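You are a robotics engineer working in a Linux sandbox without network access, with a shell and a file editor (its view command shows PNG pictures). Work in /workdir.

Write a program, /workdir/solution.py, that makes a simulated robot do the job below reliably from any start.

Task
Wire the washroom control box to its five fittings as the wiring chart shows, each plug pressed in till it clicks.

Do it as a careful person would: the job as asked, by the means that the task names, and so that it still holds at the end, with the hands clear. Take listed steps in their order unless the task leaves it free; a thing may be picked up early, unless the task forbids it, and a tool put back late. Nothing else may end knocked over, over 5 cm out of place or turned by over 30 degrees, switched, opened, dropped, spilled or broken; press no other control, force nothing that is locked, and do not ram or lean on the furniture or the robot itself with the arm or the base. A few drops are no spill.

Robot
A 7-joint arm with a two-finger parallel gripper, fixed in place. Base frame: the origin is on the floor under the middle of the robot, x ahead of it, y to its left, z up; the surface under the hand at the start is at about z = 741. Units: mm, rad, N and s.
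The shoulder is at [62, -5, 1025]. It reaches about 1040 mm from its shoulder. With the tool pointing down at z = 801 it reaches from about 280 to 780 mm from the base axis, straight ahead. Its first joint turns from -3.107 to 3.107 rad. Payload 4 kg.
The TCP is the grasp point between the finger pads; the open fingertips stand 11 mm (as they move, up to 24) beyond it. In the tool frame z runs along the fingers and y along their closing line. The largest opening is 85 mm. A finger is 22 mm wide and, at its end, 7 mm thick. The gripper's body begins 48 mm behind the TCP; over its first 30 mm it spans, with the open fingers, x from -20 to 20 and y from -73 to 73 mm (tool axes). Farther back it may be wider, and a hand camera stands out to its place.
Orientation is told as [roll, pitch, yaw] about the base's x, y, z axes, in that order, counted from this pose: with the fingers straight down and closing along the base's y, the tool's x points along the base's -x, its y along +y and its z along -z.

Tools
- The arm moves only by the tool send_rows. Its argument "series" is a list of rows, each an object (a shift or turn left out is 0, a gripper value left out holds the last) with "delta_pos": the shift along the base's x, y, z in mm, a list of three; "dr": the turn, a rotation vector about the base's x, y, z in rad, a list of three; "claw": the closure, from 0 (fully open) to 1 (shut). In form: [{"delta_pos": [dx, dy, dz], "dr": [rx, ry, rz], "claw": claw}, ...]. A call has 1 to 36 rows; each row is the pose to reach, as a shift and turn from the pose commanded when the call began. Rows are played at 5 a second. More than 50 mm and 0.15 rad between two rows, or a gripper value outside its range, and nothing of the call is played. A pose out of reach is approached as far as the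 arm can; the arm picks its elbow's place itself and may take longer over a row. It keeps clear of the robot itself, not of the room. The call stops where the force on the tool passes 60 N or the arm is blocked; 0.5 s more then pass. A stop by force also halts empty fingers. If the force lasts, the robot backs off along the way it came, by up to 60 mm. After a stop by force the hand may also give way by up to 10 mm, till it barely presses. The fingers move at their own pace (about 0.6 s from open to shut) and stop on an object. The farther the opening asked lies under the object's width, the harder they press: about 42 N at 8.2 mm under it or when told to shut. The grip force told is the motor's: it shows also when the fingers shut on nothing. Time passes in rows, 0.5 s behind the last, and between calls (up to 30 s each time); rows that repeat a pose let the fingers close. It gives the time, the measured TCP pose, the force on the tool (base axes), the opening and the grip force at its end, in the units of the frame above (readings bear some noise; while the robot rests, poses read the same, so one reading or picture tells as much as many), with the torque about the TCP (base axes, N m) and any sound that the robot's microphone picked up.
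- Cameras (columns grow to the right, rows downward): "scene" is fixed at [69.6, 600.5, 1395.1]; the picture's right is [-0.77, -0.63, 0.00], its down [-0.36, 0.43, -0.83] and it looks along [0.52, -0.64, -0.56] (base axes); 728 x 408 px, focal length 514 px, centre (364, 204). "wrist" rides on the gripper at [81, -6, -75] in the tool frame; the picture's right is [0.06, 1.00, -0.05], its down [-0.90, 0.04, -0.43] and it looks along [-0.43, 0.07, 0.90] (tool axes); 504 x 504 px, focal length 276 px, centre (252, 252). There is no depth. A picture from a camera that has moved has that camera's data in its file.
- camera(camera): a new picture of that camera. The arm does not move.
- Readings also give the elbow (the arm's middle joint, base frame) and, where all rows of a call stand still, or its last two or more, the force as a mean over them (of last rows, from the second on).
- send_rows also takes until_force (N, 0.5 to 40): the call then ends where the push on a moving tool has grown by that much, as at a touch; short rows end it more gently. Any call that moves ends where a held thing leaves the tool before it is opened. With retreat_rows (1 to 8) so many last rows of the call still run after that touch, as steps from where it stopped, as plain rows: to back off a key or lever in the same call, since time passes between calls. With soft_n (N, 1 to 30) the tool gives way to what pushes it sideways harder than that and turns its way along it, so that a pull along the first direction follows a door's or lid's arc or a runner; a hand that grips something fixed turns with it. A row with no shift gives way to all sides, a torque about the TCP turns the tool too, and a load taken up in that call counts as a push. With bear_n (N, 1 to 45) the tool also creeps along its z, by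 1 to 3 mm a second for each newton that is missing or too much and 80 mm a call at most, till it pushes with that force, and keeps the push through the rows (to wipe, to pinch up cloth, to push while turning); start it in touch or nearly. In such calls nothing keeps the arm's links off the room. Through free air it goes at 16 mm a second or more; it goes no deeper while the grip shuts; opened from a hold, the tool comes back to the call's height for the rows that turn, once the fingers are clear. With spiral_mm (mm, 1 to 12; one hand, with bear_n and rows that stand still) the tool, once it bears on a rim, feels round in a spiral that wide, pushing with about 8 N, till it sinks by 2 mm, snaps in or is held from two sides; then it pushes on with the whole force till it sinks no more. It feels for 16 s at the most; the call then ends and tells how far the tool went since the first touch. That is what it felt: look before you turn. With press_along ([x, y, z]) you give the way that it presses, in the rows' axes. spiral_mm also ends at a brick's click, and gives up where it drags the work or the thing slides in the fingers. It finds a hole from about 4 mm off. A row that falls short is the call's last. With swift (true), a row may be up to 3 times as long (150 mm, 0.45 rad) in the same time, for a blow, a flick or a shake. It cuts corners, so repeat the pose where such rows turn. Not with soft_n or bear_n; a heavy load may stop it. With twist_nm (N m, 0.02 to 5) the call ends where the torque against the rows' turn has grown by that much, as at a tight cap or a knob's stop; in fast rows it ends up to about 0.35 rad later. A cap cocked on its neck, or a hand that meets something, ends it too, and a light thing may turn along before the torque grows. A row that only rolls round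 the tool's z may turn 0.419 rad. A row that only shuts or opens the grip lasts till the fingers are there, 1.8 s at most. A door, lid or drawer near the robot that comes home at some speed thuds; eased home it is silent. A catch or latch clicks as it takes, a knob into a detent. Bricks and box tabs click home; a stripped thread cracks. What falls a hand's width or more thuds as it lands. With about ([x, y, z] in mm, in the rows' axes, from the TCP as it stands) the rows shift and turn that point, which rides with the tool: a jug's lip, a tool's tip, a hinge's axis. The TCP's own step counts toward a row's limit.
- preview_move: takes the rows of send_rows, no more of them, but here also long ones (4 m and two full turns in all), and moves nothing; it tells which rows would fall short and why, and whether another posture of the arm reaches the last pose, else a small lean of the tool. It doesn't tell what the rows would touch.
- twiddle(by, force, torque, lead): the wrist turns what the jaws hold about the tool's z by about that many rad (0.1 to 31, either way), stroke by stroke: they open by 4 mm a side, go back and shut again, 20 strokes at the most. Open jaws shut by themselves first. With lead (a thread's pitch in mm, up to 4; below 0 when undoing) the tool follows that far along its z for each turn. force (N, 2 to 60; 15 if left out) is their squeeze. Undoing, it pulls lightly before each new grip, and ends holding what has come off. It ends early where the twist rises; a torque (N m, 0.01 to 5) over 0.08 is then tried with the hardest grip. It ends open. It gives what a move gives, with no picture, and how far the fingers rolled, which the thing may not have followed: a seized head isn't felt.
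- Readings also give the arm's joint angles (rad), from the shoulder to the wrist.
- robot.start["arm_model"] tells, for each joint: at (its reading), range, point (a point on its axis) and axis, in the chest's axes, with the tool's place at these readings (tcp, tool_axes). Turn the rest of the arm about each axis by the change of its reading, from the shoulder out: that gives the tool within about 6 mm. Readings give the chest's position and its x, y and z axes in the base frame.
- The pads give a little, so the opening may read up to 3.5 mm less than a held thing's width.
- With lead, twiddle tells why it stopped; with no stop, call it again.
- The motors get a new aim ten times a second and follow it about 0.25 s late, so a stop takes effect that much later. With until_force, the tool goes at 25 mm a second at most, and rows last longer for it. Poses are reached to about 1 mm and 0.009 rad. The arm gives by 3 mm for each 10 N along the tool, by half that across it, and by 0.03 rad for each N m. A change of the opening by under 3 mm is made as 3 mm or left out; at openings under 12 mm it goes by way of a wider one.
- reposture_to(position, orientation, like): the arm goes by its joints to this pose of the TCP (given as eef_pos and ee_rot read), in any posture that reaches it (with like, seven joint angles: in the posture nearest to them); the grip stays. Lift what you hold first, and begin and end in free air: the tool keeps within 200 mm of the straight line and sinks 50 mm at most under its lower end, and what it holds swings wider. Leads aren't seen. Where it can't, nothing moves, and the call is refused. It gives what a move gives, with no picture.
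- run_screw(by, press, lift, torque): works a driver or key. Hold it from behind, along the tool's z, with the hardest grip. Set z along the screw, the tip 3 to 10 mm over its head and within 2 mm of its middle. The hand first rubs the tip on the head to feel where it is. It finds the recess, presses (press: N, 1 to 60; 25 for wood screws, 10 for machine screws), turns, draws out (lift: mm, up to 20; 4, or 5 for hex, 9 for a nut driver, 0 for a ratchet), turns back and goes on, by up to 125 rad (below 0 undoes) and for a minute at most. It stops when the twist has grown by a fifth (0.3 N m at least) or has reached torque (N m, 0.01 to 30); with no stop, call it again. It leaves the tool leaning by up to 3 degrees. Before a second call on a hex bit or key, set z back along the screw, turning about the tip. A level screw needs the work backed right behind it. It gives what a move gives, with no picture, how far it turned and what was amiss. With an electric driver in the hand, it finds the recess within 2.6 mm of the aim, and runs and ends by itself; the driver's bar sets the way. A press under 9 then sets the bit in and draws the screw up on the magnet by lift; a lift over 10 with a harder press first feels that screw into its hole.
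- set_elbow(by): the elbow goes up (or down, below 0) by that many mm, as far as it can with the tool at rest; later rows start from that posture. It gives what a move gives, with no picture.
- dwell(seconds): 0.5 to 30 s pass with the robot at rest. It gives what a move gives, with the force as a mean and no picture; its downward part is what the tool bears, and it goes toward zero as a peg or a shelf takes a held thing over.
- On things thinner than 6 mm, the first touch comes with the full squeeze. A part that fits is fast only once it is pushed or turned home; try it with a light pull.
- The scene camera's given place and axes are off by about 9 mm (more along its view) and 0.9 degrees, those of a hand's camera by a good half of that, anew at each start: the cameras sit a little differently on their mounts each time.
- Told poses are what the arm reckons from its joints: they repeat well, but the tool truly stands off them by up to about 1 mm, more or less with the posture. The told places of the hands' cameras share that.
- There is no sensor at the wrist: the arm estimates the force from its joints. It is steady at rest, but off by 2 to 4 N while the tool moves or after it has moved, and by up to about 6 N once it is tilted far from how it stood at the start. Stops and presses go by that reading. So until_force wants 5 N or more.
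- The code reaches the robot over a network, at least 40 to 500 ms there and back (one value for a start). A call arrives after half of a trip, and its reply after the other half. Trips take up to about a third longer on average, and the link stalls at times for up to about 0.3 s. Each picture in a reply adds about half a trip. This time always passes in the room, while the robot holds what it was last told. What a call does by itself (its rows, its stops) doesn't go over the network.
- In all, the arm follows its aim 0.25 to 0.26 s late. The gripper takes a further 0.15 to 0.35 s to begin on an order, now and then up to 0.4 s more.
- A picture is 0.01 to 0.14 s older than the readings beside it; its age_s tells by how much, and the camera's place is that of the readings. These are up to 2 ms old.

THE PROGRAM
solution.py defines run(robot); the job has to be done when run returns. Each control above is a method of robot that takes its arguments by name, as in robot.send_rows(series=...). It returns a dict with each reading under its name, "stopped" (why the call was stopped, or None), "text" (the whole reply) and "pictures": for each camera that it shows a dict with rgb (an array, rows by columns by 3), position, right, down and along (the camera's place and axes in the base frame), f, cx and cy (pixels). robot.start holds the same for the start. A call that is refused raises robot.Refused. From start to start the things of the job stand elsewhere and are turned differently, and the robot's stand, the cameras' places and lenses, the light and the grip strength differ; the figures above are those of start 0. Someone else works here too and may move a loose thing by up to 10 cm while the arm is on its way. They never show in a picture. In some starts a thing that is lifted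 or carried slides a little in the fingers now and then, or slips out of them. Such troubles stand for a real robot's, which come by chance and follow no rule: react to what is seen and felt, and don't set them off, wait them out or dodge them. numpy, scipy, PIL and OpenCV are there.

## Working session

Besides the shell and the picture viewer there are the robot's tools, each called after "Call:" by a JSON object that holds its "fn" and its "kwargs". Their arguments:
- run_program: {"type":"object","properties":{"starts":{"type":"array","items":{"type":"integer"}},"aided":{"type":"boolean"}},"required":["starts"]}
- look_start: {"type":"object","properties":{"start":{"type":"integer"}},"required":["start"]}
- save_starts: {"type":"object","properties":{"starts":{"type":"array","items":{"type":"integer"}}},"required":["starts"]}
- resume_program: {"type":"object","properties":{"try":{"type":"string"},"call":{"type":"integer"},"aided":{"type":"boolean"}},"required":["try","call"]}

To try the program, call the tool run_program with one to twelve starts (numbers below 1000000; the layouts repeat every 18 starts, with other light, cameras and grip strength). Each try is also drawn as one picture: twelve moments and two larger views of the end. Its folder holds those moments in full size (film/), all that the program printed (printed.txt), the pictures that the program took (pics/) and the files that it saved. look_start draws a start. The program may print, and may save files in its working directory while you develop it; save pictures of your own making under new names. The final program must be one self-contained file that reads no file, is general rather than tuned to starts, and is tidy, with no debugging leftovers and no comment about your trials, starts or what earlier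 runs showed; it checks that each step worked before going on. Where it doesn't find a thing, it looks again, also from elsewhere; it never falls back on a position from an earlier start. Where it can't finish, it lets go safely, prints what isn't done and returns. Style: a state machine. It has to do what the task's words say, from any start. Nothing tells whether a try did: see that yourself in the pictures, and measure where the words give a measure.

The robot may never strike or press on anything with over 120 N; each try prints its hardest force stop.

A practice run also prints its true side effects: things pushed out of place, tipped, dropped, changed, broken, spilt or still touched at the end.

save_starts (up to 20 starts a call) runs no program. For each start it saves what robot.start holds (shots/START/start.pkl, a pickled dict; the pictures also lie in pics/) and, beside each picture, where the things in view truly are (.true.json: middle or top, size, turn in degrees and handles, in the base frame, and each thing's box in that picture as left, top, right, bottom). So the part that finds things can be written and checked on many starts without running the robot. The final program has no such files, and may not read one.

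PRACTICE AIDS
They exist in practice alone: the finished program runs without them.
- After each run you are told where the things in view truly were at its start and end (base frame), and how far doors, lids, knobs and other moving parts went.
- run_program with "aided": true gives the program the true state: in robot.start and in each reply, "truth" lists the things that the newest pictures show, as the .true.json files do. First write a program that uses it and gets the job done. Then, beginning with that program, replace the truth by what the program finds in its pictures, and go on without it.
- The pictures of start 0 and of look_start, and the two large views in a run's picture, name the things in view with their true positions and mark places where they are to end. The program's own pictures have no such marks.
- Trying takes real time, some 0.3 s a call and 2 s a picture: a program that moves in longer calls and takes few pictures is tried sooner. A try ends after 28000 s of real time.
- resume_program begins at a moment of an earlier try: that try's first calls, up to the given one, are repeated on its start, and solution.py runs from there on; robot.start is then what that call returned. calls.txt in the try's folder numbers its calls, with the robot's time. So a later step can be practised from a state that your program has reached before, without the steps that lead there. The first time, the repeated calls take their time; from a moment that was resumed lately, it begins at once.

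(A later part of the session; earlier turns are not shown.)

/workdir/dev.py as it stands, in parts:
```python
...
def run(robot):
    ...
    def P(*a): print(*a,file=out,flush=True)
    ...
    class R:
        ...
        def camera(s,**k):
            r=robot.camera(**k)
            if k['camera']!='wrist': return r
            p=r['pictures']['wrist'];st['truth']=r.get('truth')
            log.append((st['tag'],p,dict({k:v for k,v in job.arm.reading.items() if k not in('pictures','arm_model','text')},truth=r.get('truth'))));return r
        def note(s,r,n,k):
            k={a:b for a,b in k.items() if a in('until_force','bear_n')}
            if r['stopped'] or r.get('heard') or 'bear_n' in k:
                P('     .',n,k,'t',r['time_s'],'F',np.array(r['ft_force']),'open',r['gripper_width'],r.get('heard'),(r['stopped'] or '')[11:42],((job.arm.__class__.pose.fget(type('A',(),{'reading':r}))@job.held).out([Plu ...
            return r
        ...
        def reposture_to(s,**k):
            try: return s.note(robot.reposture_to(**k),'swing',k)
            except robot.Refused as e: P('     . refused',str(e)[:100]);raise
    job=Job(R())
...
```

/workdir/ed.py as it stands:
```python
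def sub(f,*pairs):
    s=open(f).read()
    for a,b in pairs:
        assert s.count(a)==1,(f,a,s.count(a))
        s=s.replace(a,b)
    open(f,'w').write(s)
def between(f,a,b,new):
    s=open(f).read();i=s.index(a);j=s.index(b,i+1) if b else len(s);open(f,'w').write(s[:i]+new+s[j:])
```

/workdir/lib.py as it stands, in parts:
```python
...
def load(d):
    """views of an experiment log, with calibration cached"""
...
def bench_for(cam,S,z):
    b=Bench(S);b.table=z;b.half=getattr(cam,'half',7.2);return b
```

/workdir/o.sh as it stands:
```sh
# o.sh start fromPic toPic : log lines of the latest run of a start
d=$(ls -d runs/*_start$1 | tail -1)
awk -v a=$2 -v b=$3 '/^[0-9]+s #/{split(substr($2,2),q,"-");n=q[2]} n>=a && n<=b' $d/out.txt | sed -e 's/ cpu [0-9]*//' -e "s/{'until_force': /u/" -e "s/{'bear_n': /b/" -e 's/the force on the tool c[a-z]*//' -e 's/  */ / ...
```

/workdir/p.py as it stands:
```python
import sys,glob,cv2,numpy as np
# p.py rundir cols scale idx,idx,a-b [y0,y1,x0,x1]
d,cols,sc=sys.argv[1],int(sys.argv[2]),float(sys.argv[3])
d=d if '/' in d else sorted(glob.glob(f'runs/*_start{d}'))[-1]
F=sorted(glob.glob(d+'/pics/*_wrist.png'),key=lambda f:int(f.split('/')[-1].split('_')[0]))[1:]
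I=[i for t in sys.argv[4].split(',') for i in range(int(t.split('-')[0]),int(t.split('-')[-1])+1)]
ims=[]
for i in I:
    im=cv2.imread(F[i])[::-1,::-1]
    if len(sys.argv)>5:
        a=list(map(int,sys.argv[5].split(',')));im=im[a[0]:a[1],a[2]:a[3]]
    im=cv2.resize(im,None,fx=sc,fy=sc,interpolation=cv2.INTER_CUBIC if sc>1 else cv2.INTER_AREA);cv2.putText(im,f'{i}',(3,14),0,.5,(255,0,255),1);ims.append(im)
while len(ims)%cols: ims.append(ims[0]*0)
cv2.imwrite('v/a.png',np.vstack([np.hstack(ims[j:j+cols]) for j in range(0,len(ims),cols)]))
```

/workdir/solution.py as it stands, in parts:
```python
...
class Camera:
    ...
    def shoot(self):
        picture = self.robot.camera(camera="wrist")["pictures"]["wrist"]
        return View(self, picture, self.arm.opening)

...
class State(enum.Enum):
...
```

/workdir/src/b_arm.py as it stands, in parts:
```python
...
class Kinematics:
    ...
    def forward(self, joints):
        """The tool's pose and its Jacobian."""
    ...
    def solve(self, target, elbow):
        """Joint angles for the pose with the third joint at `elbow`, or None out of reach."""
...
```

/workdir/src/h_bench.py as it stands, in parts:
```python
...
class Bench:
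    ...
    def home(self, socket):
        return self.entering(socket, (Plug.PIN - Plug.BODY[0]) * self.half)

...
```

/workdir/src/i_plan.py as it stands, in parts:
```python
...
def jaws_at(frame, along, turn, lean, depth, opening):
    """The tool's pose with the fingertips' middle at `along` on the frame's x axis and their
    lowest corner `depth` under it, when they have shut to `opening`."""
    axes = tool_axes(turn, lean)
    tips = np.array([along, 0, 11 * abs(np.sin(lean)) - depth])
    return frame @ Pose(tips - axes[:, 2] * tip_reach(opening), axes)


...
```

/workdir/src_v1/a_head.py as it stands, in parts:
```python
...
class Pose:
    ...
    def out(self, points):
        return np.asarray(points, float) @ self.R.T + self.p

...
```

```bash
cd /workdir && sh o.sh 21 17 21 170; python3 - <<'E'
from ed import *
sub('dev.py',("or 'bear_n' in k:","or 'bear_n' in k or k.get('until_force')==38:"),("            except robot.Refused as e: P('     . refused',str(e)[:100]);raise","            except robot.Refused as e: P('     . refused',str(e)[:30],job.arm.joints,np.array(k['like']));raise"))
E
cat > exp7.py <<'E'

_Job=Job
class Job(_Job):
    def push(self,force):
        NOTE(self.arm.reading['text'][:900].replace('\n',' | ')) if force>30 else 0
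        self.camera.shoot()
        r=super().push(force)
        self.camera.shoot()
        return r
    def lay_down(self): return State.DONE
    def release(self):
        super().release()
        return State.UNPLUG if sum(self.tries.values())<3 else State.FINISH
E
cat src/*.py exp7.py dev.py > solution.py
```

```text
89s #13-17 feel_table>CHOOSE 736.4 49.3
89s #17-17 choose>INSPECT black->5 [-107.2 185.7 12.7] yaw 97 slope -0.3 roll -8
114s #17-20 inspect>PICK [-106.9 185.9 9.6] yaw 95 slope -6.4 roll -12 | true-est [-1.7 -1. 2.7] yaw 97.0 slope 0 GRASP True open 27 at [ 3. 0.5 -2.4] lean 0.14 turn 0.0
126s #20-21 pick>TAKE_UP open 15.2 | true-est [-4.4 -1.3 2.7] yaw 97.0 slope 0
128s #21-21 take_up>LIFT_CLEAR 
152s #21-21 lift_clear>PAY_OUT 
 : landing 1 [-130. -40. 0.] -66.0 463.5697221276677
177s #21-21 pay_out>CARRY 
 : in hand 0.9 [ 0.1 -0.1 0.9] 0.9
```

Call:
{"fn": "run_program", "kwargs": {"starts": [21,20], "aided": true}}

```text
start 21: the program ran to its end; ended at 499 s after 145 calls; force stops 0; side effects: none; picture: runs/018_start21/film.png
truly, at the start (base frame, mm): red lead middle [518.0, 277.0, 741.0]; red plug middle [653.0, 309.0, 745.0], turned -90.0 degrees; red plug middle [614.0, 234.0, 745.0], turned -93.0 degrees; green lead middle [512.0, -206.0, 740.0]; green plug middle [612.0, -142.0, 745.0], turned -80.0 degrees; green plug middle [627.0, -198.0, 745.0], turned -63.0 degrees; black lead middle [556.0, 113.0, 741.0]; black plug middle [588.0, 300.0, 749.0], turned 7.0 degrees; black plug middle [681.0, -20.0, 745.0], turned -124.0 degrees; blue lead middle [457.0, 385.0, 741.0]; blue plug middle [534.0, 512.0, 745.0], turned -48.0 degrees; blue plug middle [553.0, 404.0, 745.0], turned -49.0 degrees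; yellow lead middle [531.0, -41.0, 740.0]; yellow plug middle [641.0, -18.0, 745.0], turned -99.0 degrees; yellow plug middle [651.0, -74.0, 745.0], turned -81.0 degrees
truly, at the end (base frame, mm): red lead middle [542.0, 300.0, 741.0]; red plug middle [667.0, 304.0, 745.0], turned -101.0 degrees; red plug middle [638.0, 232.0, 745.0], turned -110.0 degrees; green lead middle [512.0, -206.0, 740.0]; green plug middle [612.0, -142.0, 745.0], turned -80.0 degrees; green plug middle [627.0, -198.0, 745.0], turned -63.0 degrees; black lead middle [531.0, 275.0, 751.0]; black plug middle [677.0, 342.0, 785.0], turned -86.0 degrees; black plug middle [576.0, 115.0, 745.0], turned -145.0 degrees; blue lead middle [465.0, 387.0, 741.0]; blue plug middle [534.0, 512.0, 745.0], turned -48.0 degrees; blue plug middle [567.0, 413.0, 745.0], turned -49.0 degrees; yellow lead middle [531.0, -41.0, 740.0]; yellow plug middle [641.0, -18.0, 745.0], turned -99.0 degrees; yellow plug middle [651.0, -74.0, 745.0], turned -81.0 degrees
Not done: 2 of the red lead's plugs could not be plugged in.
Not done: 2 of the green lead's plugs could not be plugged in.
Not done: 2 of the blue lead's plugs could not be plugged in.
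Not done: 2 of the yellow lead's plugs could not be plugged in.
Not done: 1 of the black lead's plugs could not be plugged in.

start 20: the program ran to its end; ended at 412 s after 136 calls; force stops 0; side effects: none; picture: runs/018_start20/film.png
truly, at the start (base frame, mm): red lead middle [504.0, 288.0, 751.0]; red plug middle [599.0, 320.0, 756.0], turned -107.0 degrees; red plug middle [630.0, 198.0, 756.0], turned -117.0 degrees; green lead middle [411.0, -215.0, 751.0]; green plug middle [479.0, -100.0, 756.0], turned -30.0 degrees; green plug middle [476.0, -157.0, 756.0], turned -30.0 degrees; black lead middle [513.0, 56.0, 751.0]; black plug middle [627.0, 87.0, 756.0], turned -91.0 degrees; black plug middle [626.0, 23.0, 756.0], turned -90.0 degrees; blue lead middle [547.0, 457.0, 751.0]; blue plug middle [635.0, 456.0, 756.0], turned -123.0 degrees; blue plug middle [673.0, 405.0, 756.0], turned -99.0 degrees; yellow lead middle [542.0, -16.0, 752.0]; yellow plug middle [614.0, -40.0, 756.0], turned -123.0 degrees; yellow plug middle [594.0, -155.0, 756.0], turned -123.0 degrees
truly, at the end (base frame, mm): red lead middle [504.0, 288.0, 751.0]; red plug middle [599.0, 320.0, 756.0], turned -107.0 degrees; red plug middle [630.0, 198.0, 756.0], turned -117.0 degrees; green lead middle [411.0, -215.0, 751.0]; green plug middle [479.0, -100.0, 756.0], turned -30.0 degrees; green plug middle [476.0, -157.0, 756.0], turned -30.0 degrees; black lead middle [529.0, 11.0, 752.0]; black plug middle [617.0, 93.0, 758.0], turned 140.0 degrees; black plug middle [607.0, 52.0, 756.0], turned 104.0 degrees; blue lead middle [547.0, 457.0, 751.0]; blue plug middle [635.0, 456.0, 756.0], turned -123.0 degrees; blue plug middle [673.0,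 405.0, 756.0], turned -99.0 degrees; yellow lead middle [539.0, 42.0, 760.0]; yellow plug middle [681.0, 6.0, 794.0], turned -93.0 degrees; yellow plug middle [538.0, -67.0, 756.0], turned -118.0 degrees
Not done: 2 of the red lead's plugs could not be plugged in.
Not done: 2 of the green lead's plugs could not be plugged in.
Not done: 2 of the blue lead's plugs could not be plugged in.
Not done: 1 of the yellow lead's plugs could not be plugged in.
Not done: 2 of the black lead's plugs could not be plugged in.
```

```bash
cd /workdir && sh o.sh 21 22 99 130 | grep -v 'time_s'; sh o.sh 20 21 99 130| grep -v time_s;  grep -m1 time_s runs/018_start21/out.txt; python3 p.py 21 4 2.2 21-24 120,290,170,340
```

```text
187s #21-22 carry>INSERT | true-est [-1.8 -0.3 0. ] yaw 4.0 slope 8
 . u7} t 194.9 F [ 0.2 0.7 -1.3] open 15.2  row 11: [ 4.1 -0.3 -2.1]
 . b28} t 206.4 F [-0.7 -0.2 -1.5] open 15.2  row 3: it sank and bears again, [ 7.7 -0.3 -2.2]
 . u38} t 210.7 F [-25.6 -6.2 5.5] open 15.2  [ 9.8 -0.2 -2.3]
 . {} t 213.6 F [ 22. 7. -11.7] open 15.2 snap [10.5 -0.4 -0.4]
 . u8} t 214.9 F [-5.8 -0.1 -0.4] open 15.2 pop row 3: [ 6.1 -0.4 0.5]
 . u7} t 216.4 F [-1.7 1.6 -2.7] open 15.2  row 4: [ 6.9 -0.3 0.6]
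 . b28} t 233.8 F [-10.8 1.6 1.2] open 15.2  [ 7.5 -0.3 0.7]
 . u38} t 238.0 F [-26.2 -4.5 8.1] open 15.2 snap [11.3 -0.3 0.6]
238s #22-26 insert>RELEASE 
243s #26-26 release>UNPLUG 
 . {} t 276.2 F [ 0.5 0.3 -0.6] open 15.2 pop 
276s #26-30 unplug>LIFT_CLEAR 
297s #30-30 lift_clear>PAY_OUT 
 : landing 1 [-130. -40. 0.] -65.0 459.499198300545
324s #30-30 pay_out>CARRY 
 : in hand -1.1 [-0.6 -0. -1.2] 0.91
334s #30-31 carry>INSERT | true-est [-0.9 -0.4 -0.1] yaw 4.0 slope 6
 . u7} t 341.9 F [ 1.2 -0.3 -1. ] open 15.2  row 11: [ 4.3 -0.3 -1.3]
 . b28} t 356.5 F [-0.8 0.2 0.7] open 15.2 snap row 3: it sank and bears again, [10.3 -0.2 -1.1]
356s #31-31 insert>RELEASE 
 . u15} t 359.1 F [-1.3 0.1 0.8] open 15.2  row 7: [10.4 0. -1.2]
364s #31-33 release>UNPLUG 
 . {} t 396.9 F [0.8 0. 0.4] open 15.2 pop 
397s #33-37 unplug>LIFT_CLEAR 
418s #37-37 lift_clear>PAY_OUT 
 : landing 1 [-130. -40. 0.] -65.0 459.499198300545
445s #37-37 pay_out>CARRY 
 : in hand -0.9 [-0.2 -0. -0.8] 0.91
455s #37-38 carry>INSERT | true-est [-0.8 -0.9 0.1] yaw 5.0 slope 4
 . u7} t 463.0 F [-0.2 0.5 -3.4] open 15.2  row 12: [ 4.7 0. -1. ]
 . b28} t 480.4 F [-9.6 -0.3 2.5] open 15.2  [ 6.3 0. -0.9]
 . u38} t 484.6 F [-26.2 -5. 7.2] open 15.2 snap [10.1 0.3 -1.1]
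485s #38-40 insert>RELEASE 
489s #40-40 release>FINISH 
498s #40-40 finish>DONE 
END [1] {'black': 3}
114s #20-21 pick>TAKE_UP open 14.4 | true-est [-0.9 -0.3 0.4] yaw -33.0 slope 0
 : shed 3
118s #21-21 take_up>LIFT_CLEAR 
139s #21-21 lift_clear>PAY_OUT 
 : landing 7 [-130. -190. 0.] -72.0 455.36998645261883
157s #21-21 pay_out>CARRY 
 : in hand -0.1 [-0. 0.1 -0.1] 0.89
168s #21-22 carry>INSERT | true-est [-1.6 0.1 1.1] yaw -3.0 slope 2
 . u7} t 173.8 F [ 0.9 -0.5 -2. ] open 14.1  row 11: [ 4.4 0.5 -0.8]
 . b28} t 184.7 F [-0.8 -1.2 0. ] open 14.1 snap row 3: it sank and bears again, [10.6 0.3 -1. ]
185s #22-22 insert>RELEASE 
 . u15} t 186.7 F [-2. -2. 1.3] open 14.1  row 7: [10.7 0.3 -1.1]
190s #22-24 release>UNPLUG 
 . {} t 218.1 F [ 2.1 2. -0.6] open 14.1 pop 
218s #24-28 unplug>LIFT_CLEAR 
238s #28-28 lift_clear>PAY_OUT 
 : landing 7 [-130. -230. 0.] -47.0 455.36998645261883
259s #28-28 pay_out>CARRY 
 : in hand -0.9 [ 0.2 -0.2 -0.7] 0.92
270s #28-29 carry>INSERT | true-est [-0.4 0.2 -0.1] yaw -2.0 slope 6
 . u7} t 276.4 F [-0.5 0.6 -4.5] open 14.1  row 11: [ 3.2 0.3 -1.3]
 . b28} t 293.6 F [-5. -7.1 -6.5] open 14.1  [ 6.1 0.2 -1.5]
 . u38} t 297.2 F [-38.6 -4.6 0.3] open 14.1 snap [ 9.8 0.1 -1.2]
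297s #29-31 insert>RELEASE 
301s #31-31 release>UNPLUG 
 . {} t 328.6 F [ 2. -0.3 -0.5] open 14.1 pop 
329s #31-35 unplug>LIFT_CLEAR 
349s #35-35 lift_clear>PAY_OUT 
 : landing 7 [-130. -230. 0.] -47.0 455.36998645261883
370s #35-35 pay_out>CARRY 
 : in hand -1.0 [-0.2 0.2 -0.8] 0.93
380s #35-36 carry>INSERT | true-est [-0.6 0.7 0.1] yaw -3.0 slope 4
 . u7} t 386.8 F [-1.9 0.8 0.2] open 14.1  row 11: [ 3.7 0.3 -1.4]
 . b28} t 398.2 F [-1.3 -0.1 -1.7] open 14.1 snap row 3: it sank and bears again, [ 9.9 0. -1.2]
398s #36-36 insert>RELEASE 
 . u15} t 400.2 F [-2.3 -1.6 1.5] open 14.1  row 7: [10. 0. -1.2]
404s #36-38 release>FINISH 
412s #38-38 finish>DONE 
END [7] {'yellow': 3}
     : time_s: 206.4 | eef_pos: [666.6, 340.9, 805.2] | ee_rot: [-0.005, -0.269, 0.087] | ft_force: [-0.7, -0.2, -1.5] | mean force: [-9.96, 1.0, -2.96] | wrist_torque: [-0.17, 0.06, 0.04] | gripper_width: 15.2 | grasp_force: 41.7 | joint angles: [0.937, 1.107, 0.885, 1.131, 2.335, -0.974, -0.023] | elbow: [290.1, 300.0, 1209.0] | joints allow a turn about the tool's z of: [3.142, -3.491] | the tool went since the first touch: [3.4, -0.2, -0.1] | chest position: [-0.0, 0.0, 1024.8] | chest axes: [[1.0, -0.0001, 0.0], [0.0001, 1.0, 0.0], [0.0, 0.0, 1.0]] | stopped in row 3: it sank and bears again, or is held from two sides; the commanded pose is now the measured one
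```

View /workdir/v/a.png

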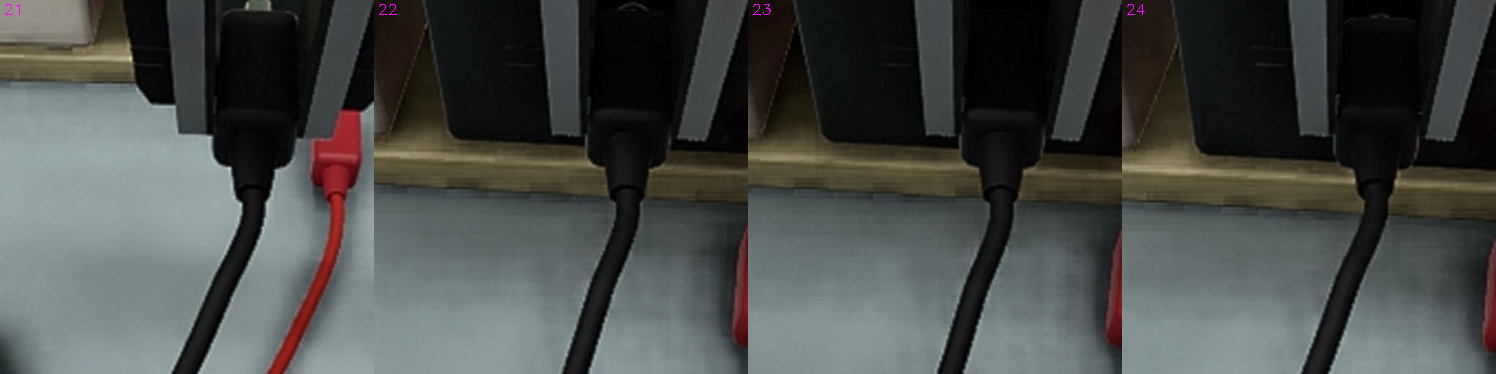

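```bash
cd /workdir && python3 - <<'E'
import re,glob,collections
D=collections.defaultdict(list)
for d in sorted(glob.glob('runs/01[3678]*')):
    for l in open(d+'/out.txt'):
        m=re.search(r'INSPECT \w+->(\d)|landing (\d)',l)
        if m: k=int(m[1] or m[2])
        m=re.search(r"38\} t \S+ F \[ *(\S+)",l)
        if m: D[k].append(f"{-float(m[1]):.0f}"+('*' if 'row' in l[15:] else ''))
for k in sorted(D): print(k,*D[k])
from lib import *
cam,V,S,z=load('runs/018_start21');b=bench_for(cam,S,z);K=cam.arm.kinematics
q=np.array([0.937, 1.107, 0.885, 1.131, 2.335, -0.974, -0.023]);print(K.forward(q)[1][:3].T@np.array([-26,-5,7])/1000)
for k in (0,1,3,6,9):
    tool=jaws_at(b.home(k),-1,0,.28,5,14);print(k,tool.p)
    for e in (0.5,.8,1.1,1.4,1.7):
        q=K.solve(tool,e)
        if q is not None: print('   ',q,K.forward(q)[1][:3].T@b.row.R[:,0]*0.03)
E
```

```text
0 27 28 26 31 26
1 26 27 27 26 27 28 28 26 26 26
2 29 26 27 27 29 30 28 35 30
3 32 32 43 34 29 33 34 34
4 35 34 30 30 35 33 33
5 36 33 34 39 31 32 35 34 32
6 36 30 26 38 31 34 35
7 34 32 36 39 39 38 36 36 39
8 36 41 32 32 37 40 36 36 36
9 35 3* 41 40 36 38
[ 5.82 -0.16 -4.53  6.26  0.57 -7.3  -0.  ]
0 [662.14 441.24 807.86]
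    [ 0.86  1.14  0.5   0.8   2.8  -1.03 -0.47] [-11.79  -4.61   9.19  -7.25   3.46   7.96   0.  ]
    [ 0.95  1.19  0.8   0.81  2.49 -1.09 -0.34] [-11.79  -4.2    9.06  -5.24   2.67   8.4    0.  ]
    [ 1.01  1.27  1.1   0.81  2.18 -1.19 -0.25] [-11.79  -3.86   8.58  -3.     2.01   8.66   0.  ]
    [ 1.05  1.36  1.4   0.81  1.89 -1.32 -0.18] [-11.79  -3.64   7.74  -0.7    1.58   8.77   0.  ]
    [ 1.06  1.47  1.7   0.81  1.6  -1.46 -0.16] [-11.79  -3.6    6.6    1.41   1.44   8.8    0.  ]
1 [669.63 341.54 808.04]
    [ 0.79  1.01  0.5   1.12  2.75 -0.84 -0.25] [ -8.8   -4.92   8.42 -10.14   1.68   8.64   0.  ]
    [ 0.91  1.08  0.8   1.13  2.42 -0.93 -0.08] [-8.8  -4.39  8.5  -8.47  0.54  8.9   0.  ]
    [ 1.    1.18  1.1   1.13  2.12 -1.07  0.06] [-8.8  -3.93  8.22 -6.39 -0.46  8.91  0.  ]
    [ 1.05  1.32  1.4   1.14  1.84 -1.25  0.14] [-8.8  -3.64  7.49 -4.   -1.17  8.84  0.  ]
    [ 1.06  1.47  1.7   1.14  1.57 -1.45  0.16] [-8.8  -3.59  6.32 -1.57 -1.4   8.81  0.  ]
3 [683.81 162.21 807.62]
    [ 0.55  0.89  0.5   1.41  2.61 -0.68  0.19] [ -3.4   -5.8    4.65 -13.59  -1.03   8.77   0.  ]
    [ 0.7   0.97  0.8   1.42  2.28 -0.81  0.4 ] [ -3.4   -5.31   5.2  -12.38  -2.49   8.23   0.  ]
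    [ 0.81  1.09  1.1   1.42  2.   -0.99  0.54] [ -3.4   -4.84   5.56 -10.59  -3.83   7.65   0.  ]
    [ 0.88  1.26  1.4   1.43  1.74 -1.22  0.62] [-3.4  -4.53  5.58 -8.17 -4.84  7.29  0.  ]
    [ 0.89  1.46  1.7   1.43  1.5  -1.49  0.62] [-3.4  -4.47  5.13 -5.36 -5.18  7.25  0.  ]
6 [692.6   49.99 807.51]
    [ 0.36  0.87  0.5   1.46  2.51 -0.68  0.46] [ -0.02  -6.27   1.6  -14.48  -2.49   7.98   0.  ]
    [ 0.51  0.95  0.8   1.47  2.2  -0.81  0.66] [ -0.02  -5.93   2.4  -13.5   -3.98   7.03   0.  ]
    [ 0.62  1.07  1.1   1.47  1.94 -1.01  0.79] [ -0.02  -5.57   3.13 -11.89  -5.37   6.27   0.  ]
    [ 0.7   1.25  1.4   1.48  1.7  -1.25  0.85] [-0.02 -5.31  3.68 -9.56 -6.39  5.86  0.  ]
    [ 0.71  1.45  1.7   1.48  1.47 -1.53  0.85] [-0.02 -5.26  3.86 -6.71 -6.7   5.89  0.  ]
9 [ 709.54 -170.05  807.42]
    [-0.06  0.95  0.5   1.28  2.43 -0.83  0.84] [  6.6   -6.47  -4.35 -13.47  -4.92   5.95   0.  ]
    [ 0.08  1.02  0.8   1.28  2.14 -0.97  0.99] [  6.6   -6.52  -3.27 -12.94  -6.14   4.9    0.  ]
    [ 0.18  1.14  1.1   1.29  1.89 -1.15  1.08] [  6.59  -6.48  -2.03 -11.79  -7.19   4.17   0.  ]
    [ 0.24  1.29  1.4   1.29  1.64 -1.36  1.12] [ 6.6  -6.43 -0.71 -9.94 -7.88  3.86  0.  ]
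    [ 0.25  1.46  1.7   1.29  1.39 -1.6   1.1 ] [ 6.6  -6.42  0.47 -7.49 -7.96  4.03  0.  ]
```

```bash
cd /workdir && python3 - <<'E'
import pickle,glob,numpy as np
np.set_printoptions(precision=2,suppress=True,linewidth=200)
s,l=pickle.load(open('runs/017_start35/log.pkl','rb'))
for i in range(59,64): print(i,l[i][0],np.array(l[i][2]['joint angles']),l[i][2]['time_s'])
Q=[];
for d in glob.glob('runs/01[67]*'):
    s,l=pickle.load(open(d+'/log.pkl','rb'))
    Q+=[r['joint angles']+[r['elbow'][2]] for t,p,r in l if t=='carry']
print(np.percentile(Q,[0,2,10,50,90,98,100],axis=0))
E
sh o.sh 35 93 98 150; sh o.sh 31 80 92 150
```

```text
59 inspect [ 0.94  0.95  1.09  1.44  2.18 -1.27  1.52] 543.7
60 pick [ 1.13  0.9   1.02  1.71  2.11 -0.84  0.58] 551.1
61 carry [-0.01  0.67 -0.53  1.75  0.73  0.64  2.26] 617.4
62 choose [ 0.94  0.97  0.79  0.65  2.45 -1.81 -0.44] 674.9
63 choose [ 0.92  0.77  1.07  1.26  2.5  -1.62  0.15] 677.5
[[  -0.2     0.64   -0.53    1.09    0.73   -1.22   -0.26 1134.9 ]
 [  -0.03    0.67    0.71    1.14    1.68   -1.21   -0.22 1172.9 ]
 [   0.22    0.75    0.77    1.44    1.97   -1.1     0.   1213.  ]
 [   0.76    0.83    1.06    1.79    2.07   -0.84    0.78 1304.  ]
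 [   1.18    1.09    1.27    1.89    2.36   -0.67    1.26 1329.  ]
 [   1.3     1.2     1.37    1.95    2.44   -0.41    1.36 1354.8 ]
 [   1.36    1.29    1.45    2.05    2.61    0.64    2.26 1360.9 ]]
956s #89-93 choose>INSPECT blue->6 [-120.7 274.8 7.2] yaw -1 slope -0.0 roll -1
974s #93-96 inspect>PICK [-120.6 275.3 8.3] yaw 0 slope 0.0 roll 11 | true-est [-1.4 0.6 -0. ] yaw 0.0 slope 0 GRASP False open 24 at [14. -0.5 -2.7] 
987s #96-97 pick>LAY_DOWN open 14.8 | true-est [-1.4 0.6 -0. ] yaw 0.0 slope 0
 . u9} t 991.9 F [ 2.8 -0.5 1.3] open 14.8  row 10: 
998s #97-97 lay_down>INSPECT blue->6 [-158.6 254.5 8.3] yaw 0 slope 0.4 roll 0
906s #76-80 choose>INSPECT green->4 [-207.1 -10.7 11.6] yaw -81 slope -0.6 roll -14
926s #80-83 inspect>PICK [-206.8 -11.1 9.8] yaw -81 slope 0.0 roll -40 | true-est [-0.5 -1.1 0.6] yaw 100.0 slope 0 GRASP True open 30 at [-1. 1.7 -2.
951s #83-84 pick>CHOOSE open 29.6 | true-est [-1.5 -0.8 0.6] yaw 100.0 slope 0
968s #84-88 choose>INSPECT green->4 [-205.8 -10.3 11.6] yaw -82 slope -1.8 roll -12
988s #88-91 inspect>PICK [-205.5 -10.6 9.8] yaw -82 slope 0.0 roll 41 | true-est [-1. 0.2 1.4] yaw 99.0 slope 0 GRASP False open 27 at [14. -1.1 -1.3]
1009s #91-92 pick>LAY_DOWN open 21.6 | true-est [-1. 0.2 1.4] yaw 99.0 slope 0
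1023s #92-92 lay_down>INSPECT green->4 [-190. -69.1 9.6] yaw -42 slope 0.1 roll 0
```

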